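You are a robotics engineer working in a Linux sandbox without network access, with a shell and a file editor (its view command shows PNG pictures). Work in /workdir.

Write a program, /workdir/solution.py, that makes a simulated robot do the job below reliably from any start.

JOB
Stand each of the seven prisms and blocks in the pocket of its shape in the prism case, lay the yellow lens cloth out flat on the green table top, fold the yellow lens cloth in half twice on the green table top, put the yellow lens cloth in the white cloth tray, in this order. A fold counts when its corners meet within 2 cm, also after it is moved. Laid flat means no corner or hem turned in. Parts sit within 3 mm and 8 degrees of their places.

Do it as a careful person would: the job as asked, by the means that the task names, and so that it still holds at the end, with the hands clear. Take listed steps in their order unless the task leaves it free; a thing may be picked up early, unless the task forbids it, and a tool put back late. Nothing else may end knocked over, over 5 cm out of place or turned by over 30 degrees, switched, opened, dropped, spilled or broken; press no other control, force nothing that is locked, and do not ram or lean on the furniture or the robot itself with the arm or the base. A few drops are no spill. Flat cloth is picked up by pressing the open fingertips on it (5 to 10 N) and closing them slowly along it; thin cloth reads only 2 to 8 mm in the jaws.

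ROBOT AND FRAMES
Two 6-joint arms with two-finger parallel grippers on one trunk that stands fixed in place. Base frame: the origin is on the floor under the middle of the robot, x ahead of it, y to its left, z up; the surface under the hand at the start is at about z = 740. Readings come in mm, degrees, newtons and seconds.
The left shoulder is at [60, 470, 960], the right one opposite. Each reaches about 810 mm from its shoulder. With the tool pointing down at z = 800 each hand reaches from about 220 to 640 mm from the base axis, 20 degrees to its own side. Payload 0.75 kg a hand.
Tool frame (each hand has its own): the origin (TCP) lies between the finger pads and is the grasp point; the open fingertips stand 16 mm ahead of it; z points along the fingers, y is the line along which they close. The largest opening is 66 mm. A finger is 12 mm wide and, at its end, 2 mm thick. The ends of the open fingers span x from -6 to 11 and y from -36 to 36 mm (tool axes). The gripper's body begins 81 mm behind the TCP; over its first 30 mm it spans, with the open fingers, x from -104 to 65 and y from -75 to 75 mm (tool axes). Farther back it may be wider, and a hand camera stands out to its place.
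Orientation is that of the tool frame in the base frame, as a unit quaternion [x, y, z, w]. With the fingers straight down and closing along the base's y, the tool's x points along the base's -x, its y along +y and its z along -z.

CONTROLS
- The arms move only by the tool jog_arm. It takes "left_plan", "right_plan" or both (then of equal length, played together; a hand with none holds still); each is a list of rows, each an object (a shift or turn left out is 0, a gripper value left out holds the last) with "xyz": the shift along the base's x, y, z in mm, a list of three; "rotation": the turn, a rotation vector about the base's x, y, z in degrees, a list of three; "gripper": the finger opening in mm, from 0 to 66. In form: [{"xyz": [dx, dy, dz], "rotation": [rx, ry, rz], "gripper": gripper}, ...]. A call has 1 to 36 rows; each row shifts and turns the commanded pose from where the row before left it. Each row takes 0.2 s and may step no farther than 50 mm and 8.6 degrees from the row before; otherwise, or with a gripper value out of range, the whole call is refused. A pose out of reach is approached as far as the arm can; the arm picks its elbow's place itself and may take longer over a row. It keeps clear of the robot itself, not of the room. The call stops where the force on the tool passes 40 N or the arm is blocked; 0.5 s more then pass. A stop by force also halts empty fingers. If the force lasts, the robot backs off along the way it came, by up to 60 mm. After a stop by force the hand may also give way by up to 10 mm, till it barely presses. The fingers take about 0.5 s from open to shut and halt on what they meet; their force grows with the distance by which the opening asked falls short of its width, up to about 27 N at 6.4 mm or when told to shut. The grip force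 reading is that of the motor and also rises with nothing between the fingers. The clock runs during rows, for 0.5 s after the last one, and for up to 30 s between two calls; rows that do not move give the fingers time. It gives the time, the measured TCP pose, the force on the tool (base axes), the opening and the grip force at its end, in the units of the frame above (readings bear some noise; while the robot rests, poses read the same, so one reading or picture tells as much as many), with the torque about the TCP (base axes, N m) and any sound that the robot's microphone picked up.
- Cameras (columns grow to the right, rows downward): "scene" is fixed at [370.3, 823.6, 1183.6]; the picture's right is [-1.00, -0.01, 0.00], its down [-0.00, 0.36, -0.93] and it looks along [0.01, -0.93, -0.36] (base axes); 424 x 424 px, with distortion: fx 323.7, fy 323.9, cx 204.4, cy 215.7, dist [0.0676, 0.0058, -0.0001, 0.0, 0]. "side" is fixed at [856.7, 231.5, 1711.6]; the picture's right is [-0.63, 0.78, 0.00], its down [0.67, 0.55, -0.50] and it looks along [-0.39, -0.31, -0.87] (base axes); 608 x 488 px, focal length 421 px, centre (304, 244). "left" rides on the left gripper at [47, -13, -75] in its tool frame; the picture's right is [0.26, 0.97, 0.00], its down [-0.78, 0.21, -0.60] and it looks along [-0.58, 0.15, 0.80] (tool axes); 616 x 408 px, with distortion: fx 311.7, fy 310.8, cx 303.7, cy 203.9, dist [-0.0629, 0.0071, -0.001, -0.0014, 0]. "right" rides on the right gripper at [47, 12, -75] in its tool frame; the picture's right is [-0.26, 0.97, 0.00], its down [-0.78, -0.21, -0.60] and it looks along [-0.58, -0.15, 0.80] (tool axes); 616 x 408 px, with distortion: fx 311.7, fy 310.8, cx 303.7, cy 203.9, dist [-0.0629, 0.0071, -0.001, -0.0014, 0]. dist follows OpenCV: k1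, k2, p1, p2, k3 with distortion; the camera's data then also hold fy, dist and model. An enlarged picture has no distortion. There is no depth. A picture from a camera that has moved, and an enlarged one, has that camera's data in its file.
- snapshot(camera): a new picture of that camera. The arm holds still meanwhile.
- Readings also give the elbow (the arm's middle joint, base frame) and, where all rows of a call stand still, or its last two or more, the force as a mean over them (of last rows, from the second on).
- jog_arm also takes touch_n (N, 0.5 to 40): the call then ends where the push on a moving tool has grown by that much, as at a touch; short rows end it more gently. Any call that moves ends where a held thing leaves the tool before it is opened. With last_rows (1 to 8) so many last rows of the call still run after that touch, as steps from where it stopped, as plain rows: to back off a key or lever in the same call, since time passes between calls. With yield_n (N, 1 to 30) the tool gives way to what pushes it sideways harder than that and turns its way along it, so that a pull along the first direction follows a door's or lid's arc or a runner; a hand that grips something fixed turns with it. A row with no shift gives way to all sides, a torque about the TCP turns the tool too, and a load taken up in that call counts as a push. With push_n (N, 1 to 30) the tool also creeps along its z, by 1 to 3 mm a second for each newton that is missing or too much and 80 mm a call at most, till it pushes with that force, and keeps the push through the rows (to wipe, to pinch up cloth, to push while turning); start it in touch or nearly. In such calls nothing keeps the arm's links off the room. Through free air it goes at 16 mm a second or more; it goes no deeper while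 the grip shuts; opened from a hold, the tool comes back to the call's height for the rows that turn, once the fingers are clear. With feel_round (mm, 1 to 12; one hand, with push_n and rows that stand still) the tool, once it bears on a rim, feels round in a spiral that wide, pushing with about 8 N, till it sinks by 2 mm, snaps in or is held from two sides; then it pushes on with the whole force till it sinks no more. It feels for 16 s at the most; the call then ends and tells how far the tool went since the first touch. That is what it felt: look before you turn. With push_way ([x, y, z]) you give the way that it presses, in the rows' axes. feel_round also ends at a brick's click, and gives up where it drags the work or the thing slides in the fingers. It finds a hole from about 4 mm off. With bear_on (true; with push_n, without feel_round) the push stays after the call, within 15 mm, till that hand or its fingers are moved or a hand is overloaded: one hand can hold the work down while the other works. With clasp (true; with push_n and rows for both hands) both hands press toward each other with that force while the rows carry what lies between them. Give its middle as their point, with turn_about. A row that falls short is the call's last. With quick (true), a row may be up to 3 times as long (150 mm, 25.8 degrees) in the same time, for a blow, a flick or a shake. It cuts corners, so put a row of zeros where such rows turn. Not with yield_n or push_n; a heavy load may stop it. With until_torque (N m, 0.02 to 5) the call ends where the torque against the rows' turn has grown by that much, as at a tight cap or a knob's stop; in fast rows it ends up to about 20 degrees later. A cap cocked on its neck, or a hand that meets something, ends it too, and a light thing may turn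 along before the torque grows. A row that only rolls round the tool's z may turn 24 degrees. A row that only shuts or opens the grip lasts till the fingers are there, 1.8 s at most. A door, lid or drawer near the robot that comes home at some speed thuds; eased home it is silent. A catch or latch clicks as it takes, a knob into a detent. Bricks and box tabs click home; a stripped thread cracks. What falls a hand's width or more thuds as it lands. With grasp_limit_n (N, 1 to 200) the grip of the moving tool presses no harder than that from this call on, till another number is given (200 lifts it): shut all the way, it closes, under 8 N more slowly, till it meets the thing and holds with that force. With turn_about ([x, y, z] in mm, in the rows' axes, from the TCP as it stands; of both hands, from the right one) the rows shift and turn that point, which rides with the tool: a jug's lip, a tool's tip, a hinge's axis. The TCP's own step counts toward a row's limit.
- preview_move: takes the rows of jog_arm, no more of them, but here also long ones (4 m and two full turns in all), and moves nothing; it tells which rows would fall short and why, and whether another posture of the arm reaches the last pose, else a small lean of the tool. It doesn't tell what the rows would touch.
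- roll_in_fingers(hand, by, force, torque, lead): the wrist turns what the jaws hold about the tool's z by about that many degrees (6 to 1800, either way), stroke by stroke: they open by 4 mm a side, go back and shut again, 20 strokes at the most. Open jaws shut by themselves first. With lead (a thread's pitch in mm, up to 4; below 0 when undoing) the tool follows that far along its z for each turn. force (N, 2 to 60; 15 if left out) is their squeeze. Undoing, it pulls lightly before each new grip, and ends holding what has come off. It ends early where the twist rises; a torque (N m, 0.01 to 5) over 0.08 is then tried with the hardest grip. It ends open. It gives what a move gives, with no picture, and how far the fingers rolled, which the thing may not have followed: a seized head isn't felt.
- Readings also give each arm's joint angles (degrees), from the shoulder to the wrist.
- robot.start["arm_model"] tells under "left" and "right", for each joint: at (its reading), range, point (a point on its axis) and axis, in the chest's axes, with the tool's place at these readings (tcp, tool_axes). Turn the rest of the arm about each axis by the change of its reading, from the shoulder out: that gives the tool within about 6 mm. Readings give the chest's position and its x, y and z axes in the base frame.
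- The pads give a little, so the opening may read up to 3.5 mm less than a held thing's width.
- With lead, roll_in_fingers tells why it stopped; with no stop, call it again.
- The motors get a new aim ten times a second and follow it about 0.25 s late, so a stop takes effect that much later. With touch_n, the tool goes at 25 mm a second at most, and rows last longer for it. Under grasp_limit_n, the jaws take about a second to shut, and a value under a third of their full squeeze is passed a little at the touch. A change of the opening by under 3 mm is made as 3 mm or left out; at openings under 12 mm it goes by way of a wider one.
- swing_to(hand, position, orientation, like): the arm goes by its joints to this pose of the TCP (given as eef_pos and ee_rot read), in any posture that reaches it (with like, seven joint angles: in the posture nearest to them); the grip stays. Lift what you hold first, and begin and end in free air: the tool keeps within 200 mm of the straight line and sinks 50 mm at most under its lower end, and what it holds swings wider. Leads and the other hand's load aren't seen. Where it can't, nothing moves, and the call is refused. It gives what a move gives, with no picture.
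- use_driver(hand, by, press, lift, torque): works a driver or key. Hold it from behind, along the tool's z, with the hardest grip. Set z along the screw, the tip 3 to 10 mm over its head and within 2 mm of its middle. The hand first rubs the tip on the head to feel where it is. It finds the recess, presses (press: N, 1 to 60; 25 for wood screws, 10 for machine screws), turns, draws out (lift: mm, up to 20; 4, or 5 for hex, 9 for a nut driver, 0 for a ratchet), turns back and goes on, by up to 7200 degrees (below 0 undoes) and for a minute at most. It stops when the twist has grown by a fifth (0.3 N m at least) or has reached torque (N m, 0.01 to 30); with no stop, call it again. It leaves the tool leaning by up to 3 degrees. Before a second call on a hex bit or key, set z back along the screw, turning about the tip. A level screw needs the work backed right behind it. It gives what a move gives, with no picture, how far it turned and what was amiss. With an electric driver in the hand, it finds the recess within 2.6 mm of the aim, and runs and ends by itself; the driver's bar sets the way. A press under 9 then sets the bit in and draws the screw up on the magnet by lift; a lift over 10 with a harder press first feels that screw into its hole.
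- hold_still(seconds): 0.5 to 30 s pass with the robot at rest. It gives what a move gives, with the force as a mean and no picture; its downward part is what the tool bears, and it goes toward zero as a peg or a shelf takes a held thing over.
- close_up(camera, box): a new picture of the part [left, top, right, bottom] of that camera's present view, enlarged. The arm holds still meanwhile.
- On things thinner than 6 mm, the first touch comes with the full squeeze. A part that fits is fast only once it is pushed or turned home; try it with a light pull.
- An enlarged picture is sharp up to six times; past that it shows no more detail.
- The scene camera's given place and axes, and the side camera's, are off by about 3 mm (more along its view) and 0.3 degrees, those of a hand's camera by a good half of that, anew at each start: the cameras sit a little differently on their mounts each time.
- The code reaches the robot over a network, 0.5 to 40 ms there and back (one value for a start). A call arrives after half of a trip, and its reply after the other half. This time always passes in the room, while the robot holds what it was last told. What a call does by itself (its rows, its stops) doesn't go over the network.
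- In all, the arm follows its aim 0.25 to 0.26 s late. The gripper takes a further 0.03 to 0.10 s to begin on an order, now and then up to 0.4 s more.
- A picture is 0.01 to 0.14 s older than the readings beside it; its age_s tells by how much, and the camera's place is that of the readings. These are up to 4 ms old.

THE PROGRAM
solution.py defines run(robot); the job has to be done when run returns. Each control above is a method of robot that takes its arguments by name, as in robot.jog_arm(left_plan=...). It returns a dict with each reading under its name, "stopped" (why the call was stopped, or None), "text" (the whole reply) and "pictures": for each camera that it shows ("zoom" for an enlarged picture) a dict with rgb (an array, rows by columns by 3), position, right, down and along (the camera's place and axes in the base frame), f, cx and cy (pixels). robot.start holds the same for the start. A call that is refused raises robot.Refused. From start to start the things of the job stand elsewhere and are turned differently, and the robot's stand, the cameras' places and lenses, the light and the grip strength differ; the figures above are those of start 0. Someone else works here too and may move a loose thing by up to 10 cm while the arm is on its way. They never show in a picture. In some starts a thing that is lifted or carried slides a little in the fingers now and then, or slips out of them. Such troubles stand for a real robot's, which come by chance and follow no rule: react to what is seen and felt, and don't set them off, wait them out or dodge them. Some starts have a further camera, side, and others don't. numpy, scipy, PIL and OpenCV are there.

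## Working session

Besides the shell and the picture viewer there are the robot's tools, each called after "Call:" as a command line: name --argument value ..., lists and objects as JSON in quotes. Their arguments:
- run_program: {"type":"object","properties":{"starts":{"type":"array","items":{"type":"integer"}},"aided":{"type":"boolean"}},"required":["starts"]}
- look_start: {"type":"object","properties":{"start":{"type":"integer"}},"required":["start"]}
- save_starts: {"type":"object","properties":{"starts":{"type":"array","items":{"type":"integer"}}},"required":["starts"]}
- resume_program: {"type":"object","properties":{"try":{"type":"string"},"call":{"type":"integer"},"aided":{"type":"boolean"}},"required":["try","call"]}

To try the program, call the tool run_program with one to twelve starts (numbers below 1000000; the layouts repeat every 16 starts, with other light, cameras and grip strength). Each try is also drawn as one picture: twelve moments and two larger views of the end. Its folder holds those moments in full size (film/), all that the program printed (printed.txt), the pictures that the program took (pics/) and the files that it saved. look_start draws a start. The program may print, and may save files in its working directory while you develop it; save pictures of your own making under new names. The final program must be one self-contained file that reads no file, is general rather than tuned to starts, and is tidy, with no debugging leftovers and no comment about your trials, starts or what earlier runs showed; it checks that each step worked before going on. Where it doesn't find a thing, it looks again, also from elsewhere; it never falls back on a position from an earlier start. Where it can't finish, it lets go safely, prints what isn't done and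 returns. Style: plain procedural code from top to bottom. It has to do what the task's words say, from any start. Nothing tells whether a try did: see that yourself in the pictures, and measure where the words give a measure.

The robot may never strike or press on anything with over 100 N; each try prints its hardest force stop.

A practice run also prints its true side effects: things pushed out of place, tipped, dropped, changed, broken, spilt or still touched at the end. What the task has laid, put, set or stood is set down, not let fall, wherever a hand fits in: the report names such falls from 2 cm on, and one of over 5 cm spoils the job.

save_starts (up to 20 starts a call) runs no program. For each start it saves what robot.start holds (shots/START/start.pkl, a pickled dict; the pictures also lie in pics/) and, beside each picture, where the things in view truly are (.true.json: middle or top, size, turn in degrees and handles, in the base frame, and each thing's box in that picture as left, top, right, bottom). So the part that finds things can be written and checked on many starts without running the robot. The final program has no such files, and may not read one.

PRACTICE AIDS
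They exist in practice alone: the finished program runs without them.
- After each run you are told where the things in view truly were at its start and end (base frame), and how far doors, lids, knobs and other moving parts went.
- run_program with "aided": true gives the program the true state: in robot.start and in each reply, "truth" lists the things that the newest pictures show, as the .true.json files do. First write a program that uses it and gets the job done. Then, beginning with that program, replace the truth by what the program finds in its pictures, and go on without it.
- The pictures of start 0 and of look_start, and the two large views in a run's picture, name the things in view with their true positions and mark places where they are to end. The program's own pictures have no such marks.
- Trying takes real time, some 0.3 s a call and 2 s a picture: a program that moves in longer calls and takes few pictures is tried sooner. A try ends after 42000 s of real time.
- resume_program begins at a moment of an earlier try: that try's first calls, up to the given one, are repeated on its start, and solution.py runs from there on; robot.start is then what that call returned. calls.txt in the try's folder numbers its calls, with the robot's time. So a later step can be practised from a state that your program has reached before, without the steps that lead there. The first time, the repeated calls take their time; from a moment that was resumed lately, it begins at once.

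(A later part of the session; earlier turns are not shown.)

```bash
cd /workdir && cat src/10_arm.py src/20_move.py src/30_see.py
```

```text
"""Stand seven prisms in their case, then spread a lens cloth, fold it twice and put it in its tray.

All lengths are in mm and all angles in degrees. A pose is a pair (position, rotation matrix).
"""
import itertools

import cv2
import numpy as np
from scipy import ndimage
from scipy.optimize import least_squares, linear_sum_assignment
from scipy.spatial import cKDTree
from scipy.spatial.transform import Rotation

HANDS = ("left", "right")
TABLE_Z = 740.0
UP = np.array([0.0, 0.0, 1.0])

# What the program knows at the moment: the robot, its last readings, and a record for each arm.
world = {}


# ---------------------------------------------------------------- geometry

def unit(v):
    v = np.asarray(v, float)
    return v / (np.linalg.norm(v, axis=-1, keepdims=True) + 1e-12)


def turn(axis, angle):
    """Rotation matrix about the base axis 0, 1 or 2."""
    c, s = np.cos(np.radians(angle)), np.sin(np.radians(angle))
    i, j = (axis + 1) % 3, (axis + 2) % 3
    R = np.eye(3)
    R[i, i] = R[j, j] = c
    R[j, i], R[i, j] = s, -s
    return R


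def to_matrix(rotvec):
    return cv2.Rodrigues(np.radians(np.asarray(rotvec, float)))[0]


def to_rotvec(R):
    return Rotation.from_matrix(R).as_rotvec(degrees=True)


def heading(v):
    return float(np.degrees(np.arctan2(v[1], v[0])))


def bearing(angle):
    return np.array([np.cos(np.radians(angle)), np.sin(np.radians(angle)), 0.0])


def wrap(angle, period=360.0):
    return (angle + period / 2) % period - period / 2


def lifted(xy, z):
    return np.array([xy[0], xy[1], z], float)


def pointing(yaw, lean=0.0):
    """Fingers down, leaning by `lean` toward the heading `yaw`, and closing across that heading."""
    return turn(2, yaw) @ turn(1, 180.0 - lean)


def compose(a, b):
    return a[0] + a[1] @ b[0], a[1] @ b[1]


def inverse(a):
    return -a[1].T @ a[0], a[1].T


def apply(pose, points):
    return np.asarray(points, float) @ pose[1].T + pose[0]


def blend(a, b, t):
    return a[0] + t * (b[0] - a[0]), to_matrix(t * to_rotvec(b[1] @ a[1].T)) @ a[1]


def gap(a, b):
    """Distance and angle between two poses."""
    return float(np.linalg.norm(a[0] - b[0])), float(np.linalg.norm(to_rotvec(a[1] @ b[1].T)))


# ---------------------------------------------------------------- the arms' kinematics

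UPPER_ARM, ELBOW_SET, FOREARM, HAND_LENGTH = 305.9, 11.22, 299.9, 199.8
JOINTS = [0, 1, 3, 4, 5, 6]
JOINT_LOW = np.array([-175.0, -104.0, 25.0, -175.0, -105.0, -175.0])
JOINT_HIGH = np.array([175.0, 70.0, 178.0, 175.0, 126.0, 175.0])
SENSE = {"left": np.array([-1, 1, 1, -1, 1, -1.0]), "right": np.ones(6)}
TOOL_AXES = turn(1, 90.0)
USUAL_WRIST = np.array([0.0, 0.0, 0.0, 0.0, 90.0, 0.0])


def chain(hand, q):
    """Tool pose, elbow and wrist of the ideal arm at the joint angles q."""
    q = q * SENSE[hand]
    waist = turn(2, q[0])
    elbow = world[hand]["shoulder"] + waist @ turn(1, q[1] + ELBOW_SET)[:, 2] * UPPER_ARM
    forearm = waist @ turn(1, q[1] + q[2] - 90.0)
    wrist = elbow + forearm[:, 0] * FOREARM
    R = forearm @ turn(0, q[3]) @ turn(1, q[4]) @ turn(0, q[5]) @ TOOL_AXES
    return (wrist + R[:, 2] * HAND_LENGTH, R), elbow, wrist


def ideal_joints(hand, pose, near):
    """Joint angles of the ideal arm for a pose, with the wrist's posture nearest to `near`; None beyond reach."""
    d = pose[0] - pose[1][:, 2] * HAND_LENGTH - world[hand]["shoulder"]
    span, rise = np.linalg.norm(d), np.degrees(np.arctan2(d[2], np.hypot(d[0], d[1])))
    if not 60.0 < span < UPPER_ARM + FOREARM - 0.5:
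        return None
    at_shoulder = np.degrees(np.arccos((UPPER_ARM ** 2 + span ** 2 - FOREARM ** 2) / (2 * UPPER_ARM * span)))
    at_wrist = np.degrees(np.arccos((FOREARM ** 2 + span ** 2 - UPPER_ARM ** 2) / (2 * FOREARM * span)))
    waist, shoulder, pitch = heading(d), 90.0 - rise - at_shoulder - ELBOW_SET, at_wrist - rise
    W = (turn(2, waist) @ turn(1, pitch)).T @ pose[1] @ TOOL_AXES.T
    bend = np.degrees(np.arccos(np.clip(W[0, 0], -1, 1)))
    roll, spin = heading([-W[2, 0], W[1, 0]]), heading([W[0, 2], W[0, 1]])
    options = [np.array([waist, shoulder, pitch + 90.0 - shoulder, *w]) * SENSE[hand]
               for w in ((roll, bend, spin), (wrap(roll + 180.0), -bend, wrap(spin + 180.0)))]
    return min(options, key=lambda q: np.abs(q - near)[3:5].sum())


def gravity_load(hand, q):
    """Rough torque of the arm's weight on each joint, in N m."""
    (_, R), elbow, wrist = chain(hand, q)
    shoulder, waist = world[hand]["shoulder"], q[0] * SENSE[hand][0]
    out, along = bearing(waist), unit(wrist - elbow)
    hand_centre = wrist + 90.0 * R[:, 2] - 15.0 * R[:, 0]
    moment = np.cross(hand_centre - wrist, -UP) * 0.009
    pitch_axis = to_matrix(along * q[3] * SENSE[hand][3]) @ bearing(waist + 90.0)
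    at_elbow = ((hand_centre - elbow) * 0.009 + (wrist - elbow) * 0.0035) @ out
    at_shoulder = at_elbow + (elbow - shoulder) @ out * 0.020
    return np.array([0.0, at_shoulder, at_elbow, moment @ along, moment @ pitch_axis, moment @ R[:, 2]]) * SENSE[hand]


# The calibration of an arm: joint zeros, joint flex, shift and tilt of its foot, shift and tilt of its camera.
ZEROS, FLEX, FOOT_SHIFT, FOOT_TILT, LENS_SHIFT, LENS_TILT = (
    slice(0, 6), slice(6, 12), slice(12, 15), slice(15, 18), slice(18, 21), slice(21, 24))
CALIBRATION_SPREAD = np.array([1.0, 0.8, 0.8, 3.0, 2.0, 3.0] + [0.01, 0.06, 0.1, 0.5, 0.5, 0.01]
                              + [1.0] * 3 + [0.3] * 3 + [2.0] * 3 + [0.2] * 3)


def foot_pose(hand, calibration):
    R, shoulder = to_matrix(calibration[FOOT_TILT]), world[hand]["shoulder"]
    return shoulder - R @ shoulder + calibration[FOOT_SHIFT], R


def tool_at(hand, q, calibration=None, load=None):
    """Where the tool truly is when the joints read q."""
    c = world[hand]["calibration"] if calibration is None else calibration
    load = gravity_load(hand, q) if load is None else load
    return compose(foot_pose(hand, c), chain(hand, q + c[ZEROS] + c[FLEX] * load)[0])


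def camera_mount(hand, calibration=None):
    c = world[hand]["calibration"] if calibration is None else calibration
    position, R = world[hand]["mount"]
    return position + c[LENS_SHIFT], to_matrix(c[LENS_TILT]) @ R


def joints_for(hand, pose, near=None, margin=2.0):
    """Joint readings that truly bring the tool to a pose; None if it is out of reach."""
    c = world[hand]["calibration"]
    near = world[hand]["q"] if near is None else near
    q = ideal_joints(hand, compose(inverse(foot_pose(hand, c)), pose), near + c[ZEROS])
    if q is None:
        return None
    q = q - c[ZEROS] - c[FLEX] * gravity_load(hand, q - c[ZEROS])
    room = np.array([1.0, 1.0, 4.0, 3.0, 2.0, 3.0]) * margin
    return q if np.all((q > JOINT_LOW + room) & (q < JOINT_HIGH - room)) else None


def posture_for(hand, pose, margin=2.0):
    """Joints for a pose with the wrist bent the usual way and clear of its straight position; else None."""
    q = joints_for(hand, pose, USUAL_WRIST, margin)
    return q if q is not None and q[4] > 14.0 and abs(q[3]) < 110.0 else None


def tool(hand):
    return tool_at(hand, world[hand]["q"])


def opening(hand):
    return world["readings"][hand + "_opening"]


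def read_joints(hand, readings):
    """Joint angles, sharpened with the finer readings of the elbow and the tool."""
    q = np.array(readings[hand + "_joint angles"], float)[JOINTS]
    R = Rotation.from_quat(readings[hand + "_ee_rot"]).as_matrix()

    def misfit(x):
        (position, axes), elbow, _ = chain(hand, x)
        twist = axes @ R.T
        return np.r_[(x - q) / 0.04, (position - readings[hand + "_eef_pos"]) / 0.15,
                     (elbow - readings[hand + "_elbow"]) / 0.2, (twist - twist.T)[[2, 0, 1], [1, 2, 0]] / 0.0016]

    r = misfit(q)
    slope = np.array([(misfit(q + 0.01 * e) - r) / 0.01 for e in np.eye(6)]).T
    return q - np.linalg.lstsq(slope, r, rcond=None)[0]


# ---------------------------------------------------------------- moving the arms

# A joint rests short of its command: its weight sags it, and friction holds it anywhere in a band.
# An arm's "slack" tells where in that band each joint is, from -1 to 1.
SAG = np.array([0.0, 0.17, 0.125, 0.5, 0.6, 0.0])
BAND = np.array([0.15, 0.50, 0.48, 0.12, 0.20, 0.15])
BAND_PER_LOAD = np.array([0.0, 0.09, 0.0, 0.0, 0.0, 0.0])


def friction_band(hand, q):
    return BAND + BAND_PER_LOAD * np.abs(gravity_load(hand, q))


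def command_for(hand, q, slack):
    return q - SAG * gravity_load(hand, q) + slack * friction_band(hand, q)


def take_readings(reply, commands=None):
    """Note a reply; `commands` holds the last joint command of each hand that was moved."""
    world["readings"] = reply
    for hand in HANDS:
        arm = world[hand]
        q = read_joints(hand, reply)
        if commands and hand in commands:
            command = q if reply["stopped"] else commands[hand]
            slack = (command - command_for(hand, q, 0.0)) / friction_band(hand, q)
            arm["slack"] = np.clip(slack, -1.0, 1.0)
        arm["q"] = q
    return reply


def rows_along(hand, path):
    """The rows that lead the joints through `path`, and the last joint command."""
    arm = world[hand]
    q, slack = arm["q"], arm["slack"]
    command = command_for(hand, q, slack)
    pose, rows = chain(hand, command)[0], []
    for target in path:
        moving = np.abs(target - q) > 0.03
        slack, q = np.where(moving, np.sign(target - q), slack), np.where(moving, target, q)
        command = command_for(hand, target, slack)
        ahead = chain(hand, command)[0]
        rows.append({"xyz": ahead[0] - pose[0], "rotation": to_rotvec(ahead[1] @ pose[1].T)})
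        pose = ahead
    return rows, command


def within_row_limits(rows):
    """Carry what exceeds a row's limits over to the next row."""
    shift, twist, result = np.zeros(3), np.eye(3), []
    for row in rows:
        shift, twist = shift + row["xyz"], to_matrix(row["rotation"]) @ twist
        step = shift * min(1.0, 49.0 / (np.linalg.norm(shift) + 1e-9))
        rotvec = to_rotvec(twist)
        rotvec *= min(1.0, 8.5 / (np.linalg.norm(rotvec) + 1e-9))
        shift, twist = shift - step, twist @ to_matrix(-rotvec)
        result.append(dict(row, xyz=step.tolist(), rotation=rotvec.tolist()))
    return result


def follow(paths, grips=None, **options):
    """Lead one or both hands through joint paths of equal length; `grips` gives openings row by row."""
    count = len(next(iter(paths.values())))
    for first in range(0, count, 36):
        plans, commands = {}, {}
        for hand, path in paths.items():
            rows, commands[hand] = rows_along(hand, path[first:first + 36])
            for row, grip in zip(rows, (grips or {}).get(hand, [])[first:first + 36]):
                row["gripper"] = float(np.clip(grip, 0.0, 66.0))
            plans[hand + "_plan"] = within_row_limits(rows)
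        reply = take_readings(world["robot"].jog_arm(**plans, **options), commands)
        if reply["stopped"]:
            return False
    return True


def pace(tracks, speed):
    """Rows for dense joint tracks of equal length: at most `speed` mm a row, easing in and out."""
    effort = 0.0
    for hand, track in tracks.items():
        poses = [chain(hand, q)[0] for q in track]
        steps = np.array([gap(a, b) for a, b in zip(poses, poses[1:])])
        swing = np.abs(np.diff(track, axis=0)).max(axis=1)
        effort = np.maximum(effort, np.max([steps[:, 0] / speed, steps[:, 1] / 7.0, swing / 12.0], axis=0))
    marks = np.r_[0.0, np.cumsum(effort + 1e-9)]
    count = int(np.ceil(marks[-1])) + (2 if marks[-1] > 1.0 else 1 if marks[-1] > 0.3 else 0)
    weights = np.minimum(np.minimum(np.arange(1, count + 1) / 2.0, np.arange(count, 0, -1) / 2.5), 1.0)
    at = np.cumsum(weights) / weights.sum() * marks[-1]
    return {hand: np.array([np.interp(at, marks, joint) for joint in np.array(track).T]).T
            for hand, track in tracks.items()}


def straight_track(hand, poses, q=None, steps=8):
    """Joints along straight lines through `poses`, from q on; None where the arm cannot follow them."""
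    track = [world[hand]["q"] if q is None else q]
    for goal in poses:
        origin = tool_at(hand, track[-1])
        for t in np.arange(1, steps + 1) / steps:
            ahead = joints_for(hand, blend(origin, goal, t), track[-1], margin=0.5)
            if ahead is None or np.abs(ahead - track[-1]).max() > 60.0:
                return None
            track.append(ahead)
    return np.array(track)


def move(goals, speed=30.0, grips=None, **options):
    """Move hands in straight lines through their lists of poses. Tells whether they got through."""
    tracks = {hand: straight_track(hand, poses) for hand, poses in goals.items()}
    if any(track is None for track in tracks.values()):
        return False
    return follow(pace(tracks, speed), {hand: [grip] for hand, grip in (grips or {}).items()}, **options)


def settle(goals, tolerance=1.0, tries=3):
    """Bring hands to their poses, correcting until they are within `tolerance`."""
    for _ in range(tries):
        off = {hand: [pose] for hand, pose in goals.items()
               if np.max(np.array(gap(tool(hand), pose)) / [1.0, 0.6]) > tolerance}
        if not off or not move(off, speed=15.0):
            break
    return all(gap(tool(hand), pose)[0] < 3.0 * tolerance for hand, pose in goals.items())


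def set_grips(grips, rows=1, **options):
    """Open or shut fingers, evenly over some rows, with the arms at rest."""
    plans = {hand + "_plan": [{"gripper": float(np.clip(g, 0.0, 66.0))}
                              for g in np.linspace(opening(hand), grip, rows + 1)[1:]]
             for hand, grip in grips.items()}
    return take_readings(world["robot"].jog_arm(**plans, **options))


# A finger's sections in the tool frame: z, least and greatest x, and its inner and outer y from the pad.
FINGER = np.array([[-75.0, -25, 23, 5, 28], [-51, -36, 27, 4, 28], [-34, -29, 13, 3, 24], [16, -7, 5.5, 0, 2.5]])
# The rest of the hand as boxes (middle and half size): rail, camera, housing and wrist.
BODY = np.array([[[0, 0, -95], [33, 77, 16]], [[42, 0, -89], [23, 25, 11]],
                 [[-75, 0, -118], [40, 27, 22]], [[0, 0, -175], [42, 45, 65]]], float)


def box_corners(centre, half):
    return np.asarray(centre, float) + np.array(list(itertools.product((-1, 1), repeat=3))) * half


def finger_corners(section, gape, side):
    z, x_low, x_high, y_in, y_out = section
    return np.array([[x, side * (gape / 2 + y), z] for x in (x_low, x_high) for y in (y_in, y_out)])


BODY_CORNERS = np.concatenate([box_corners(*box) for box in BODY])


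def lowest_point(pose, gape=66.0, load=()):
    """Height of the lowest point of the hand and of the points `load` (tool frame) that it carries."""
    fingers = [finger_corners(section, gape, side) for section in FINGER for side in (-1, 1)]
    return apply(pose, np.concatenate([BODY_CORNERS, *fingers, np.reshape(load, (-1, 3))]))[:, 2].min()


def clearance(pose, gape, points):
    """Distance from the hand, with the space between its fingers, to the nearest of some points."""
    local = apply(inverse(pose), np.reshape(points, (-1, 3)))
    x, y, z = local.T
    x_low, x_high, _, y_out = (np.interp(z, FINGER[:, 0], column) for column in FINGER[:, 1:].T)
    beyond = [np.c_[np.maximum(x_low - x, x - x_high), np.abs(y) - gape / 2 - y_out, np.abs(z + 30.0) - 46.0]]
    beyond += [np.abs(local - middle) - half for middle, half in BODY]
    return min(np.linalg.norm(part.clip(0), axis=1).min(initial=np.inf) for part in beyond)


def swing_track(hand, goal, floor, load):
    """Joints from here to the joints `goal`, arched to keep the hand above `floor`; a load is kept at that height."""
    track = np.linspace(world[hand]["q"], goal, 25)
    ends = [lowest_point(tool_at(hand, q), load=load) for q in track[[0, -1]]]
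    for k, way in enumerate(track[1:-1], 1):
        least = min(floor, ends[0] + 25.0 * k, ends[1] + 25.0 * (24 - k))
        most = max(floor, ends[0] - 10.0 * k, ends[1] - 10.0 * (24 - k)) if len(load) else np.inf
        for _ in range(6):
            pose = tool_at(hand, way)
            height = lowest_point(pose, load=load)
            lack = np.clip(height, least, most) - height
            if abs(lack) < 1.0:
                break
            way[1] -= np.degrees(lack / max(np.linalg.norm((pose[0] - world[hand]["shoulder"])[:2]), 250.0))
    return track


def swing(hand, goal, floor=TABLE_Z + 70.0, speed=45.0, grip=None, load=()):
    """Take a hand through free air to the joints `goal`. Tells whether it arrived."""
    for _ in range(2):
        follow(pace({hand: swing_track(hand, goal, floor, load)}, speed), None if grip is None else {hand: [grip]})
        if gap(tool(hand), tool_at(hand, goal))[0] < 15.0 and np.abs(world[hand]["q"] - goal).max() < 25.0:
            return True
    return False


# ---------------------------------------------------------------- pictures

def as_view(picture):
    """A picture free of distortion, with its camera's pose and lens."""
    rgb, focal = np.asarray(picture["rgb"]), float(picture["f"])
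    centre = np.array([picture["cx"], picture["cy"]]) - 0.5
    if picture.get("dist") is not None:
        lens = np.array([[focal, 0, centre[0]], [0, picture.get("fy", focal), centre[1]], [0, 0, 1.0]])
        plain = np.array([[focal, 0, centre[0]], [0, focal, centre[1]], [0, 0, 1.0]])
        maps = cv2.initUndistortRectifyMap(lens, np.asarray(picture["dist"], float), None, plain,
                                           rgb.shape[1::-1], cv2.CV_32FC1)
        rgb = cv2.remap(rgb, *maps, cv2.INTER_CUBIC, borderMode=cv2.BORDER_REPLICATE)
    u, _, vt = np.linalg.svd(np.array([picture["right"], picture["down"], picture["along"]], float).T)
    return {"rgb": rgb.astype(np.float32), "focal": focal, "centre": centre,
            "pose": (np.array(picture["position"], float), u @ vt)}


def project(view, points):
    local = (np.asarray(points, float) - view["pose"][0]) @ view["pose"][1]
    return local[..., :2] / np.maximum(local[..., 2:], 1e-3) * view["focal"] + view["centre"]


def on_plane(view, pixels, z):
    """Where the rays through these pixels meet the height z."""
    flat = (np.asarray(pixels, float) - view["centre"]) / view["focal"]
    rays = np.concatenate([flat, np.ones_like(flat[..., :1])], axis=-1) @ view["pose"][1].T
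    return view["pose"][0] + rays * (z - view["pose"][0][2]) / np.minimum(rays[..., 2:], -1e-3)


def inside(view, pixels, border=0.0):
    height, width = view["rgb"].shape[:2]
    return np.all((pixels >= border) & (pixels <= np.array([width, height]) - 1 - border), axis=-1)


def sample(image, pixels):
    """Values of an image at a two-dimensional array of pixels; zero outside."""
    pixels = np.clip(pixels, -1e4, 1e4).astype(np.float32)
    return cv2.remap(image.astype(np.float32, copy=False), pixels[..., 0], pixels[..., 1], cv2.INTER_LINEAR)


def bare_view(camera):
    """What a camera would see now, without taking the picture."""
    view = dict(world["lenses"][camera])
    if camera in HANDS:
        view["pose"] = compose(tool(camera), camera_mount(camera))
    return view


def look(camera, around=None):
    """Take a picture, enlarged on the points `around` if any are given."""
    whole, box = bare_view(camera), None
    if around is not None:
        size, pixels = np.array(whole["rgb"].shape[1::-1]), project(whole, around)
        low, high = np.clip(pixels.min(axis=0), 0, size), np.clip(pixels.max(axis=0), 0, size)
        half = size * max(((high - low) / size).max(), 1 / 6) / 2
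        middle = np.clip((low + high) / 2, half, size - half)
        if half[0] < 0.42 * size[0]:
            box = [int(round(v)) for v in np.r_[middle - half, middle + half]]
    if box is None:
        view = as_view(world["robot"].snapshot(camera=camera)["pictures"][camera])
    else:
        view = as_view(world["robot"].close_up(camera=camera, box=box)["pictures"]["zoom"])
    view["camera"] = camera
    if camera in HANDS:
        view.update(pose=whole["pose"], q=world[camera]["q"].copy(), opening=opening(camera))
    return view


def grid_on(low, high, step, z):
    """Points on a level plane: rows run along y, columns along x."""
    x, y = np.meshgrid(np.arange(low[0], high[0], step), np.arange(low[1], high[1], step))
    return np.stack([x, y, np.full_like(x, z)], axis=-1)


def edge_normals(view, points, tangents):
    """Pixels of points on edges, and the edges' normals in the picture."""
    pixels = project(view, points)
    along = unit(project(view, points + 0.1 * tangents) - pixels)
    return pixels, np.c_[-along[:, 1], along[:, 0]]


def edge_slopes(view, points, normals, pivot):
    """How far points move along their normals, in pixels, for a shift (mm) and turn (degrees) about `pivot`."""
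    position, R = view["pose"]
    local = (points - position) @ R
    depth = local[:, 2:]
    per_mm = np.c_[normals, -(normals * local[:, :2]).sum(axis=1, keepdims=True) / depth] @ R.T * view["focal"] / depth
    return np.c_[per_mm, np.radians(np.cross(points - pivot, per_mm))]


def strongest_step(strength, offsets):
    """For each row of edge strengths: the offset of its peak, to a fraction of a pixel, and the peak's height."""
    peak, height = strength.argmax(axis=1), strength.max(axis=1)
    close = np.abs(offsets - offsets[peak][:, None]) < 1.6
    weight = np.clip(strength - 0.6 * height[:, None], 0, None) * close + 1e-9
    return (weight * offsets).sum(axis=1) / weight.sum(axis=1), height * (peak > 0) * (peak < len(offsets) - 1)


def robust_step(slopes, misses, scale, prior, step=0.0):
    """Least squares that shrugs off misses well beyond `scale`. Gives the step and its information."""
    step = step + np.zeros(slopes.shape[1])
    for width in (3.0, 2.0, 1.4, 1.0, 1.0):
        weight = 1.0 / (1.0 + ((misses - slopes @ step) / (width * scale)) ** 2) ** 2
        information = slopes.T @ (slopes * weight[:, None]) + prior
        step = np.linalg.solve(information, slopes.T @ (weight * misses))
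    return step, information


def nudged(pose, step):
    return pose[0] + step[:3], to_matrix(step[3:]) @ pose[1]


def viewpoint(hand, target, distance, direction, pixel=(300, 150), roll=None):
    """Joints that put `target` at that pixel of the hand's camera, seen as nearly as possible from
    `distance` along `direction`. `roll` asks for a heading of the tool. None if there are none."""
    lens, mount, best = world["lenses"][hand], camera_mount(hand), (np.inf, None)
    ray = mount[1] @ unit(np.r_[(np.array(pixel) - lens["centre"]) / lens["focal"], 1.0])
    away = unit(lifted(target - world[hand]["shoulder"], 0.0))
    for give in (0.0, 0.15, 0.3, 0.5, 0.8, 1.2):
        sight = unit(unit(direction) + give * away)
        base = Rotation.align_vectors([sight], [ray])[0].as_matrix()
        for spin in range(0, 360, 20):
            R = to_matrix(sight * spin) @ base
            pose = (target - sight * distance * (1 + 0.3 * give) - R @ mount[0], R)
            q = posture_for(hand, pose, margin=3.0)
            if q is None or lowest_point(pose) < TABLE_Z + 75.0 or pose[0][0] < 240.0:
                continue
            cost = 200.0 * give + 0.25 * np.abs(q - world[hand]["q"]).max() + 0.1 * abs(q[3])
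            cost += 0.0 if roll is None else abs(wrap(heading(R[:, 1]) - 90.0 - roll))
            best = min(best, (cost, q), key=lambda option: option[0])
    return best[1]
```

```bash
cd /workdir && cat src/70_cloth.py src/82_stroke.py src/85_spread.py
```

```text
# ---------------------------------------------------------------- seeing the cloth and the tray

CLOTH_SIDE, TRAY_SIDE, TRAY_HEIGHT = 290.0, 210.0, 25.0
MAP_STEP = 2.0
MAP = grid_on((150, -800), (950, 600), MAP_STEP, TABLE_Z + 1.5)
SQUARE = np.array([[1.0, 1], [-1, 1], [-1, -1], [1, -1]]) / 2


def cloth_mask(view):
    """What is yellow in a picture, with the pale sheen on the ridges within it."""
    r, g, b = np.moveaxis(cv2.GaussianBlur(view["rgb"], (0, 0), 0.6) + 4.0, -1, 0).clip(1.0)
    yellow = r * g / (b * b) * (r > 0.9 * g) * (r < 1.55 * g) * (g > 35)
    width = int(view["focal"] / 36) * 2 + 1
    within = cv2.morphologyEx((yellow > 3.0).astype(np.uint8), cv2.MORPH_CLOSE, np.ones((width, width), np.uint8))
    return (within > 0) & (yellow > 1.8)


def largest_patch(mask):
    labels = ndimage.label(mask)[0]
    return ndimage.binary_fill_holes(labels == 1 + np.bincount(labels.ravel(), minlength=2)[1:].argmax())


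def depth_in(region):
    """How far each cell of the map lies inside a region; below zero outside it."""
    inner, outer = (cv2.distanceTransform(part.astype(np.uint8), cv2.DIST_L2, 5) for part in (region, ~region))
    return (inner - outer - np.where(region, 0.5, -0.5)).clip(-500, 500) * MAP_STEP


def map_at(values, points):
    cells = (np.asarray(points, float)[..., :2] - MAP[0, 0, :2]) / MAP_STEP
    return ndimage.map_coordinates(values, [cells[..., 1], cells[..., 0]], order=1, mode="nearest")


def region_of(polygon):
    cells = (np.asarray(polygon)[:, :2] - MAP[0, 0, :2]) / MAP_STEP * 16
    return cv2.fillPoly(np.zeros(MAP.shape[:2], np.uint8), [cells.round().astype(np.int32)], 1, shift=4) > 0


def outline_of(region):
    """Points round a region of the map, counter-clockwise and 2 mm apart."""
    contours = cv2.findContours(region.astype(np.uint8), cv2.RETR_EXTERNAL, cv2.CHAIN_APPROX_NONE)[0]
    line = max(contours, key=len)[::-1, 0] * MAP_STEP + MAP[0, 0, :2]
    line = ndimage.gaussian_filter1d(line, 0.8, axis=0, mode="wrap")
    line = np.r_[line, line[:1]]
    marks = np.r_[0.0, np.cumsum(np.linalg.norm(np.diff(line, axis=0), axis=1))]
    return np.array([np.interp(np.arange(0.0, marks[-1] - 1.0, 2.0), marks, axis) for axis in line.T]).T


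def rectangle(place, length, width):
    """The corners of a level rectangle round a pose, counter-clockwise from its far left one."""
    return apply(place, np.c_[SQUARE * [length, width], np.zeros(4)])


def swing_all(goals, floor=TABLE_Z + 70.0, grip=66.0):
    """Take hands through free air to their joints, together."""
    tracks = {hand: swing_track(hand, q, floor, ()) for hand, q in goals.items()}
    follow(pace(tracks, 45.0), {hand: [grip] for hand in goals})
    return all(gap(tool(hand), tool_at(hand, q))[0] < 15.0 or swing(hand, q, floor) for hand, q in goals.items())


def rest(hand):
    return posture_for(hand, (world[hand]["shoulder"] + [280.0, 0.0, 60.0], pointing(0.0, 15.0)))


def step_aside(hands):
    for hand in hands:
        if np.abs(world[hand]["q"] - rest(hand)).max() > 5.0:
            swing(hand, rest(hand))


def reach_to(hand, point):
    return np.linalg.norm(np.asarray(point)[..., :2] - world[hand]["shoulder"][:2], axis=-1)


def watch(spot):
    """Pictures of a spot of the table from high above, taken by the hands that are near enough."""
    target, goals = lifted(spot, TABLE_Z), {}
    near = sorted(HANDS, key=lambda hand: reach_to(hand, target))
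    near = near if reach_to(near[1], target) <= 770.0 else near[:1]
    for hand in near:
        outward = heading(target - world[hand]["shoulder"])
        options = (viewpoint(hand, target, distance, sight_line(outward, tilt), (305, 95 + 50 * len(near)), outward)
                   for distance, tilt in ((510.0, 18.0), (460.0, 5.0), (435.0, -8.0), (380.0, -15.0)))
        goals[hand] = next((q for q in options if q is not None), None)
    near = [hand for hand in near if goals[hand] is not None]
    if len(near) == 2 and apart({hand: {"q": q, "pose": tool_at(hand, q), "gape": 66.0} for hand, q in goals.items()}) < 30.0:
        near = near[:1]
    swing_all({hand: goals[hand] if hand in near else rest(hand) for hand in HANDS})
    return [look(hand) for hand in near]


def chart(views, region=True):
    """Maps of the cloth within a region, of the bare table and of all that the views show."""
    yellow, seen = share_seen(views, [cloth_mask(view) for view in views], MAP)
    green = share_seen(views, [table_and_glass(view)[0] for view in views], MAP)[0]
    return largest_patch(region & (yellow > np.maximum(0.3, 1.1 * green))), green > 0.3, seen > 0.5


def see_cloth():
    """The cloth's outline, from as many views as it takes to see all of it; None if it is nowhere on the table."""
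    views, spot, outline = [], world["cloth"], None
    elsewhere = [(450, -50), (520, -380), (520, 250), (680, -250), (420, -600), (420, 550)]
    for _ in range(7):
        views += watch(spot)
        cloth, _, seen = chart(views)
        if cloth.sum() * MAP_STEP ** 2 < 5000.0:
            spot = elsewhere[0]
            elsewhere = elsewhere[1:] + [spot]
            continue
        outline, world["cloth"] = outline_of(cloth), MAP[cloth].mean(axis=0)
        cut = outline[map_at(depth_in(seen), outline) < 3.0]
        if len(cut) < 3:
            break
        spot = cut[np.linalg.norm(cut - spot[:2], axis=1).argmax()]
    return outline


def area_of(outline):
    return cv2.contourArea(outline.astype(np.float32))


def four_corners(outline, out):
    """An outline's corners as a rectangle's, counter-clockwise from the far left one as seen along the heading `out`."""
    yaw = out + wrap(cv2.minAreaRect(outline.astype(np.float32))[2] - out, 90.0)
    return [{"at": outline[(outline @ bearing(yaw + angle)[:2]).argmax()], "inward": yaw + angle + 180.0, "angle": 90.0}
            for angle in (45.0, 135.0, 225.0, 315.0)]


def shape_of(outline, corners):
    """The lengths of the left, near, right and far side between four corners, and how far the outline strays from them."""
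    points = np.array([corner["at"] for corner in corners])
    stray = max(abs(cv2.pointPolygonTest(points.astype(np.float32), point, True)) for point in outline.tolist())
    return np.linalg.norm(np.roll(points, -1, axis=0) - points, axis=1), stray


def quadrangle(outline, out):
    """Where straight lines along an outline's four sides meet, counter-clockwise from the far left as seen along `out`."""
    ends, lines = np.array([corner["at"] for corner in four_corners(outline, out)]), []
    for first, last in zip(ends, np.roll(ends, -1, axis=0)):
        length, along = np.linalg.norm(last - first), unit(last - first)
        x, y = np.array([along, [-along[1], along[0]]]) @ (outline - (first + last) / 2).T
        own = (np.abs(x) < 0.5 * length - 14.0) & (np.abs(y) < 35.0)
        dx, dy, *point = cv2.fitLine((outline[own] if own.sum() > 5 else np.array([first, last])).astype(np.float32),
                                     cv2.DIST_HUBER, 1.5, 0.01, 0.01).ravel()
        lines.append([-dy, dx, dy * point[0] - dx * point[1]])
    meetings = np.cross(np.roll(lines, 1, axis=0), lines)
    return meetings[:, :2] / (meetings[:, 2:] + 1e-9)


def on_side(quad, side, share=0.5):
    """A spot on the left, near, right or far side (0 to 3) of a quadrangle, described like a corner."""
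    first, last = quad[side], quad[(side + 1) % 4]
    return {"at": first + share * (last - first), "inward": heading(last - first) + 90.0, "angle": 180.0, "square": True}


def corner_of(outline, quad, k):
    """A corner of the cloth's quadrangle, with how far the cloth stops short of it and how blunt it is there."""
    inward = heading(unit(quad[k - 1] - quad[k]) + unit(quad[(k + 1) % 4] - quad[k]))
    depth, across = ((outline - quad[k]) @ turn(2, inward)[:2, :2]).T
    return {"at": quad[k], "inward": inward, "angle": 90.0, "short": depth.min(), "blunt": np.ptp(across[depth < depth.min() + 9.0]) - 18.0}


def frame_of(spot):
    return lifted(spot["at"], TABLE_Z), turn(2, spot["inward"])


def pose_of(quad):
    return lifted(quad.mean(axis=0), TABLE_Z), turn(2, heading(quad[0] + quad[3] - quad[1] - quad[2]))


def sides_of(quad):
    return np.linalg.norm(np.roll(quad, -1, axis=0) - quad, axis=1)


def find_tray(views):
    """The pose of the tray's floor, by matching a white square on the green; None if the views do not show it."""
    greens = [table_and_glass(view)[0] for view in views]
    whites = [(view["rgb"].min(axis=2) > 85) & ~green & ~cloth_mask(view) for view, green in zip(views, greens)]
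    white, green = (share_seen(views, masks, MAP + (TRAY_HEIGHT - 4.0) * UP)[0] for masks in (whites, greens))
    evidence, half, best = np.float32(white * (MAP[..., 0] > 200.0) - green), 90, (0.0, None)
    for yaw in np.arange(-45.0, 45.0, 1.5):
        pattern = np.zeros((2 * half + 1, 2 * half + 1), np.float32)
        for side, value in ((TRAY_SIDE + 40.0, -1.0), (TRAY_SIDE, 1.0), (TRAY_SIDE - 70.0, 0.3)):
            corners = (SQUARE @ turn(2, yaw)[:2, :2].T * side / MAP_STEP + half) * 16
            cv2.fillPoly(pattern, [corners.round().astype(np.int32)], value, shift=4)
        _, score, _, (x, y) = cv2.minMaxLoc(cv2.filter2D(evidence, -1, pattern / np.abs(pattern).sum()))
        if score > best[0]:
            best = (score, (lifted(MAP[y, x], TABLE_Z + 3.0), turn(2, yaw)))
    return best[1] if best[0] > 0.4 else None


def corners_along(outline):
    """The convex corners of an outline, each with its place, inward bisector and angle."""
    def angles(reach):
        ahead, behind = np.roll(outline, -reach, axis=0) - outline, np.roll(outline, reach, axis=0) - outline
        return np.degrees(np.arctan2(behind[:, 1], behind[:, 0]) - np.arctan2(ahead[:, 1], ahead[:, 0])) % 360, ahead

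    wide, ahead = angles(14)
    fine = angles(6)[0]
    blunt = wide + fine
    peaks = np.flatnonzero((blunt == ndimage.minimum_filter1d(blunt, 21, mode="wrap")) & (wide < 150))
    return [{"at": outline[k], "inward": heading(ahead[k]) + wide[k] / 2, "angle": wide[k],
             "doubt": abs(wide[k] - 92.0) + 0.7 * abs(fine[k] - 98.0)} for k in peaks]


def choose_place(room):
    """The pose at which the flat cloth has room on the table, within reach of both hands."""
    clear = depth_in(~region_of(rectangle(world["case"], *2 * CASE_HALF[:2])))
    middles = grid_on((390, -220), (425, 5), 5.0, TABLE_Z).reshape(-1, 1, 3)
    rim = middles + along_outline(SQUARE * 295.0, 20.0, 0.0)[0]
    nearest = map_at(clear, rim).min(axis=1)
    cost = 2.0 * (30.0 - map_at(room, rim[:, rim[0, :, 0] > 280.0]).min(axis=1)).clip(0)
    cost += 3.0 * (30.0 - nearest).clip(0) + 0.3 * (70.0 - nearest).clip(0) - 0.5 * middles[:, 0, 0]
    reach = reach_to("left", middles + [147.0, 147.0, 0.0])[:, 0]
    cost += 0.1 * reach + 0.4 * (reach - 670.0).clip(0) + 10.0 * (reach - 700.0).clip(0)
    return middles[cost.argmin(), 0], np.eye(3)


# ---------------------------------------------------------------- sliding and smoothing the cloth

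# One step of two fingertips that walk along the cloth, row by row: the hand's tilt, its advance and its opening.
FINGER_STEP = [(8, 0.0, 14), (8, 0.0, 14), (8, 4.5, 23), (8, 4.5, 23), (0, 4.5, 23), (0, 4.5, 23),
               (-8, 4.5, 23), (-8, 4.5, 23), (-8, 9.0, 14), (-8, 9.0, 14), (0, 9.0, 14)]


def lift_off(hands):
    move({hand: [shifted(tool(hand), 40.0 * UP)] for hand in hands}, 10.0)
    if any(map(has_cloth, hands)):
        set_grips({hand: 30.0 for hand in hands})


def rows_through(poses):
    return [{"xyz": (b[0] - a[0]).round(3).tolist(), "rotation": to_rotvec(b[1] @ a[1].T).round(3).tolist()}
            for a, b in zip(poses, poses[1:])]


def rocked(pose, rotvec):
    """A pose turned about its fingertips."""
    R = to_matrix(rotvec) @ pose[1]
    return pose[0] + (pose[1] - R) @ TIP, R


def come_down(chosen):
    """Bring the hands over their stances and set them down gently."""
    def poses(height):
        return {hand: shifted(way["pose"], height * UP) for hand, way in chosen.items()}

    over = {hand: posture_for(hand, pose, 0.0) for hand, pose in poses(45.0).items()}
    swing_all({hand: q for hand, q in over.items() if q is not None}, TABLE_Z + 45.0, max(way["gape"] for way in chosen.values()))
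    settle(poses(10.0), 1.5, 2)
    move({hand: [pose] for hand, pose in poses(0.0).items()}, 4.0)


def riding_stances(hand, frames, yaws, gape):
    """Stances on the origin of the first of some frames, from which a hand can go along with it to the others."""
    ways = stances(hand, [(frames[0][0] + 2.0 * UP, yaw, lean, 2.0 * k)
                          for k, yaw in enumerate(yaws) for lean in (-30, -15, 0, 15, 30, 40, 47)], gape)
    points = things()
    for way in ways:
        way["own"] = compose(inverse(frames[0]), way["pose"])
        for pose in [shifted(way["pose"], 45.0 * UP)] + [shifted(compose(frame, way["own"]), -4.0 * UP) for frame in frames[1:]]:
            way["cost"] += effort(hand, pose)[1] if clearance(pose, gape, points) > 5.0 else np.inf
    return sorted((way for way in ways if way["cost"] < np.inf), key=lambda way: way["cost"])


def slide(first, last, spots):
    """Slide the cloth from one pose to another, with the fingertips of the left and the right hand on two spots of it.
    Tells whether they reach that far."""
    count = min(int(np.max(np.divide(gap(first, last), (8.0, 3.5)))) + 1, 33)
    spots, frames, options = np.c_[spots, [0.0, 0.0]], {}, {}
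    for hand, spot in zip(HANDS, spots):
        taut = 3.0 * unit(spot - spots.mean(axis=0))
        frames[hand] = [compose(blend(first, last, t), (spot + t * taut, np.eye(3))) for t in np.linspace(0.0, 1.0, count + 1)]
        stages = [frames[hand][k] for k in (0, count // 2, count)]
        outward = heading(first[1] @ stages[1][1].T @ (stages[1][0] - world[hand]["shoulder"]))
        options[hand] = riding_stances(hand, stages, outward + np.array([0.0, -20.0, 20.0, -40.0, 40.0]), 50.0)
    chosen = next(joint_stances(options), None)
    if chosen is None:
        log("NO SLIDE", first[0], last[0], spots[0], {h: len(w) for h, w in options.items()})
        return False
    come_down(chosen)
    rub({hand: rows_through([compose(frame, way["own"]) for frame in frames[hand]]) for hand, way in chosen.items()}, 2.0)
    probe("slid", [])
    world["cloth"] = last[0]
    lift_off(HANDS)
    return True


def draw(first, last):
    """Draw the open cloth from one pose to another by its leading part, as pushing would wrinkle it."""
    lead = np.clip(4.0 * (last[0] - first[0]) @ first[1][:, 0], -65.0, 85.0)
    return any(slide(first, last, [(share * lead, 105.0), (share * lead, -105.0)]) for share in (1.0, 0.7, 0.3))


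def swivel(first, angle):
    """Turn the open cloth on its place, in two stages."""
    place, spot = world["place"], 120.0 * bearing(90.0 - angle / 4)[:2]
    return all(slide(pose, (place[0], turn(2, 0.53 * angle)), [spot, -spot]) for pose in (first, place))


def scrape(first):
    """Let the cloth's near hem hang over the table's edge and draw it back, which unrolls what is tucked under there."""
    place = world["place"]
    over = np.array([world["edge"] + CLOTH_SIDE / 2 - 58.0, place[0][1], TABLE_Z]), place[1]
    return world["edge"] > 210.0 and draw(first, over) and draw(shifted(over, [8.0, 0.0, 0.0]), shifted(place, [15.0, 0.0, 0.0]))


def treading_stances(hand, corner):
    """Stances from which a hand's fingertips can walk outward over a corner; the best first."""
    stages, ways = [(np.array([depth, 0.0, 0.0]), turn(1, tilt)) for depth, tilt in ((56, 0), (56, 8), (56, -8), (10, 8), (10, -8))], []
    for off in (0.0, -12.0, 12.0, -24.0, 24.0, -36.0, 36.0):
        frame = frame_of(dict(corner, inward=corner["inward"] + off))
        ways += [dict(way, axes=frame[1].T, cost=way["cost"] + abs(off)) for way in riding_stances(
            hand, [compose(frame, stage) for stage in stages], corner["inward"] + off + np.array([-90.0, 90.0]), 14.0)]
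    return sorted(ways, key=lambda way: way["cost"])


def tread(corners, steps=6):
    """Press corners flat: the fingertips of a hand walk outward over each, one stepping on while the other bears."""
    options = {hand: treading_stances(hand, corner) for hand, corner in corners.items()}
    chosen = next((ways for hands in [corners] + [[hand] for hand in corners]
                   for ways in joint_stances({hand: options[hand] for hand in hands})), None)
    log("  tread", chosen and {h: (round(w["yaw"]), w["lean"]) for h, w in chosen.items()})
    if chosen is None:
        return
    step_aside(hand for hand in HANDS if hand not in chosen)
    come_down(chosen)
    rows = {}
    for hand, way in chosen.items():
        inward, axis, _ = way["axes"]
        rows[hand] = rows_through([way["pose"]] + [shifted(rocked(way["pose"], tilt * axis), -out * inward) for tilt, out, _ in FINGER_STEP])
        for k in (2, 8):
            rows[hand][k]["gripper"] = FINGER_STEP[k][2]
    for done in range(0, steps, 3):
        rub({hand: min(3, steps - done) * own for hand, own in rows.items()}, 3.0)
        if steps > 6: rel("step", corners); probe("step", chosen)
    probe("trod", chosen)
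    lift_off(chosen)


def open_corners(outline):
    """The corners of a cloth that lies open, though maybe not flat, counter-clockwise from the far left; else None."""
    if outline is None:
        return None
    quad = quadrangle(outline, 0.0)
    if area_of(outline) < 0.87 * CLOTH_SIDE ** 2 or np.abs(sides_of(quad) - 283.0).max() > 32.0:
        return None
    corners = [corner_of(outline, quad, k) for k in range(4)]
    log("OPEN", [(round(c["short"]), round(c["blunt"])) for c in corners], sides_of(quad).round())
    return corners if all(-12.0 < corner["short"] < 36.0 for corner in corners) else None


def doubtful_hems(corners, slack):
    """For the left, near, right and far hem: whether it or one of its corners may be turned in."""
    blunt = np.array([corner["blunt"] + 0.5 * corner["short"] > 15.0 + slack for corner in corners])
    short = sides_of([corner["at"] for corner in corners]) < CLOTH_SIDE - 13.0 - slack
    return blunt | np.roll(blunt, -1) | np.roll(short, 1) | np.roll(short, -1)


def flatten(corners, slack):
    """Rid the open cloth of turned-in corners and hems. Tells whether it lies flat then.

    All corners are pressed flat; each hem that is still in doubt is turned toward the robot and drawn over the table's edge.
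    """
    scraped, rough = np.zeros(4, bool), [(0, 3), (1, 2)]
    for _ in range(16):
        doubtful, pose = doubtful_hems(corners, slack), pose_of(np.array([corner["at"] for corner in corners]))
        due = doubtful & ~scraped
        log("FLATTEN", doubtful * 1, scraped * 1, rough)
        if rough:
            tread({hand: corners[k] for hand, k in zip(HANDS, rough.pop())})
        elif not due.any():
            return not doubtful.any()
        elif due[1]:
            scraped[1], rough = True, [(1, 2)]
            if not scrape(pose):
                return False
        else:
            way = -1 if due[2] and not due[0] else 1
            scraped = np.roll(scraped, way)
            if not swivel(pose, 90.0 * way):
                return False
        corners = open_corners(see_cloth())
        if corners is None:
            break
    return False


# ---------------------------------------------------------------- spreading the cloth

def spot_on(outline, k, doubt):
    """A point of an outline, described like a corner."""
    ahead, behind = outline[(k + 12) % len(outline)] - outline[k], outline[k - 12] - outline[k]
    angle = (heading(behind) - heading(ahead)) % 360.0
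    return {"at": outline[k], "inward": heading(ahead) + angle / 2, "angle": angle, "doubt": doubt}


def likely_corners(outline, last):
    """An outline's corners, with less doubt on those that the last lay makes likely to be the cloth's own."""
    corners, is_open = corners_along(outline), area_of(outline) > 0.72 * CLOTH_SIDE ** 2
    known = [(spot, doubt) for spot, doubt in last["held"] if doubt < 12.0 or is_open]
    if last["out"] is not None:
        known.append((outline[(outline @ last["out"][:2]).argmax()], 0.0))
    for spot, doubt in known:
        near = [corner for corner in corners if np.linalg.norm(corner["at"] - spot[:2]) < 32.0]
        if not near:
            near = [spot_on(outline, np.linalg.norm(outline - spot[:2], axis=1).argmin(), 40.0)]
            corners += near
        corner = min(near, key=lambda corner: corner["doubt"])
        corner["doubt"] = corner["doubt"] + 20.0 if is_open and doubt else 1.0 + 0.2 * min(corner["doubt"], 40.0)
    for corner in corners:
        corner["doubt"] += 25.0 * sum(np.linalg.norm(corner["at"] - spot) < 40.0 for spot in last["missed"])
    return corners


def pairs_along(outline, corners, spent):
    """Pairs of spots on an outline that may be neighbouring corners of the cloth, with their doubt; the best first."""
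    pairs = []
    for first in sorted(corners, key=lambda corner: corner["doubt"])[:4]:
        within = np.linalg.norm(outline - first["at"], axis=1) < 0.85 * CLOTH_SIDE
        for second in corners + [spot_on(outline, k, 50.0) for k in np.flatnonzero(within != np.roll(within, 1))]:
            span = np.linalg.norm(first["at"] - second["at"])
            doubt = first["doubt"] + min(second["doubt"], 50.0) + 0.15 * max(0.0, 275.0 - span) + 1.5 * max(0.0, span - 298.0)
            if spent and all(min(np.linalg.norm(c["at"] - spot[:2]) for spot in spent) < 55.0 for c in (first, second)):
                doubt += 70.0
            if span > 150.0 and first["doubt"] < min(second["doubt"], 35.0):
                pairs.append((doubt, first, second))
    return sorted(pairs, key=lambda pair: pair[0])


def trailing(outline, left, right):
    """1 if the cloth lies beyond the line between two spots, as the robot sees it; -1 if it lies before it."""
    return 1.0 if (outline.mean(axis=0) - right["at"]) @ bearing(heading(left["at"] - right["at"]) - 90.0)[:2] > 0 else -1.0


def turned_stances(pair, out):
    """Stances for both hands on a pair of spots that suit them also when the cloth has been trailed along `out`."""
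    line, across = pair[0]["at"] - pair[1]["at"], world["place"][1][:, 1]
    options = {}
    for hand, corner, side in zip(HANDS, pair, (0.5, -0.5)):
        end = world["place"][0] - CLOTH_SIDE / 2 * out + side * np.linalg.norm(line) * across
        outward = heading(end - world[hand]["shoulder"]) - heading(across) + heading(line)
        options[hand] = pinch_stances(hand, corner, lambda yaw: 0.25 * max(0.0, abs(wrap(yaw - outward)) - 45.0))
    return next(joint_stances(options), None)


def opening_hold(outline, last):
    """The stances from which a crumpled cloth is likeliest to open, of both hands or else of one, or None; and the way
    in which both hands are to trail it."""
    corners, spent = likely_corners(outline, last), [spot for spot, _ in last["held"]]
    if len(spent) == 1 and last["out"] is not None:
        spent.append(outline[(outline @ last["out"][:2]).argmax()])
    best, (ahead, across, _) = (110.0, None, None), world["place"][1].T
    for doubt, *pair in pairs_along(outline, corners, spent)[:6]:
        for left, right in (pair, pair[::-1]):
            twist, out = abs(wrap(heading(left["at"] - right["at"]) - heading(across))), trailing(outline, left, right) * ahead
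            chosen = twist < 125.0 and doubt < best[0] and turned_stances((left, right), out)
            if chosen:
                cost = doubt + 0.05 * twist + 0.2 * sum(way["cost"] for way in chosen.values())
                best = min(best, (cost, chosen, out), key=lambda option: option[0])
    if best[1] is None:
        for corner, hand in itertools.product(corners, HANDS):
            for way in pinch_stances(hand, corner)[:1]:
                best = min(best, (corner["doubt"] + 0.3 * way["cost"] - 1e3, {hand: way}, None), key=lambda option: option[0])
    return best[1:]


def hang_and_lay(chosen, out, last):
    """Pinch the cloth at these stances, let it hang and trail it onto its place. Gives a record of that lay."""
    place = world["place"]
    step_aside(hand for hand in HANDS if hand not in chosen)
    if not pinch(chosen):
        return dict(last, missed=last["missed"] + [way["corner"]["at"] for way in chosen.values()])
    if len(chosen) == 1:
        out = trail_across(*chosen, place)
    elif not lay_down(place[0] - (CLOTH_SIDE / 2 - 15.0) * out + 10.0 * place[1][:, 0], out, heading(place[1][:, 1])):
        out = None
    held = [(tip(hand), way["corner"]["doubt"]) for hand, way in chosen.items()]
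    put_down(place)
    world["cloth"] = place[0]
    return {"held": [] if out is None else held, "out": out, "missed": []}


def spread_cloth():
    """Hang the cloth from spots ever nearer to two of its corners till it lies open, and flatten it. Tells whether it
    lies flat."""
    last, slack = {"held": [], "out": None, "missed": []}, 0.0
    for _ in range(16):
        outline = see_cloth()
        world["last"] = last
        checkpoint("w%d" % _)
        corners = open_corners(outline)
        if corners:
            if flatten(corners, slack):
                return True
            outline, last, slack = see_cloth(), {"held": [], "out": None, "missed": []}, slack + 3.0
        chosen, out = (None, None) if outline is None else opening_hold(outline, last)
        log("CHOSE", chosen and {h: (w["corner"]["at"].round().tolist(), round(w["corner"]["doubt"])) for h, w in chosen.items()})
        if chosen is None:
            return False
        last = hang_and_lay(chosen, out, last)
    return False
```

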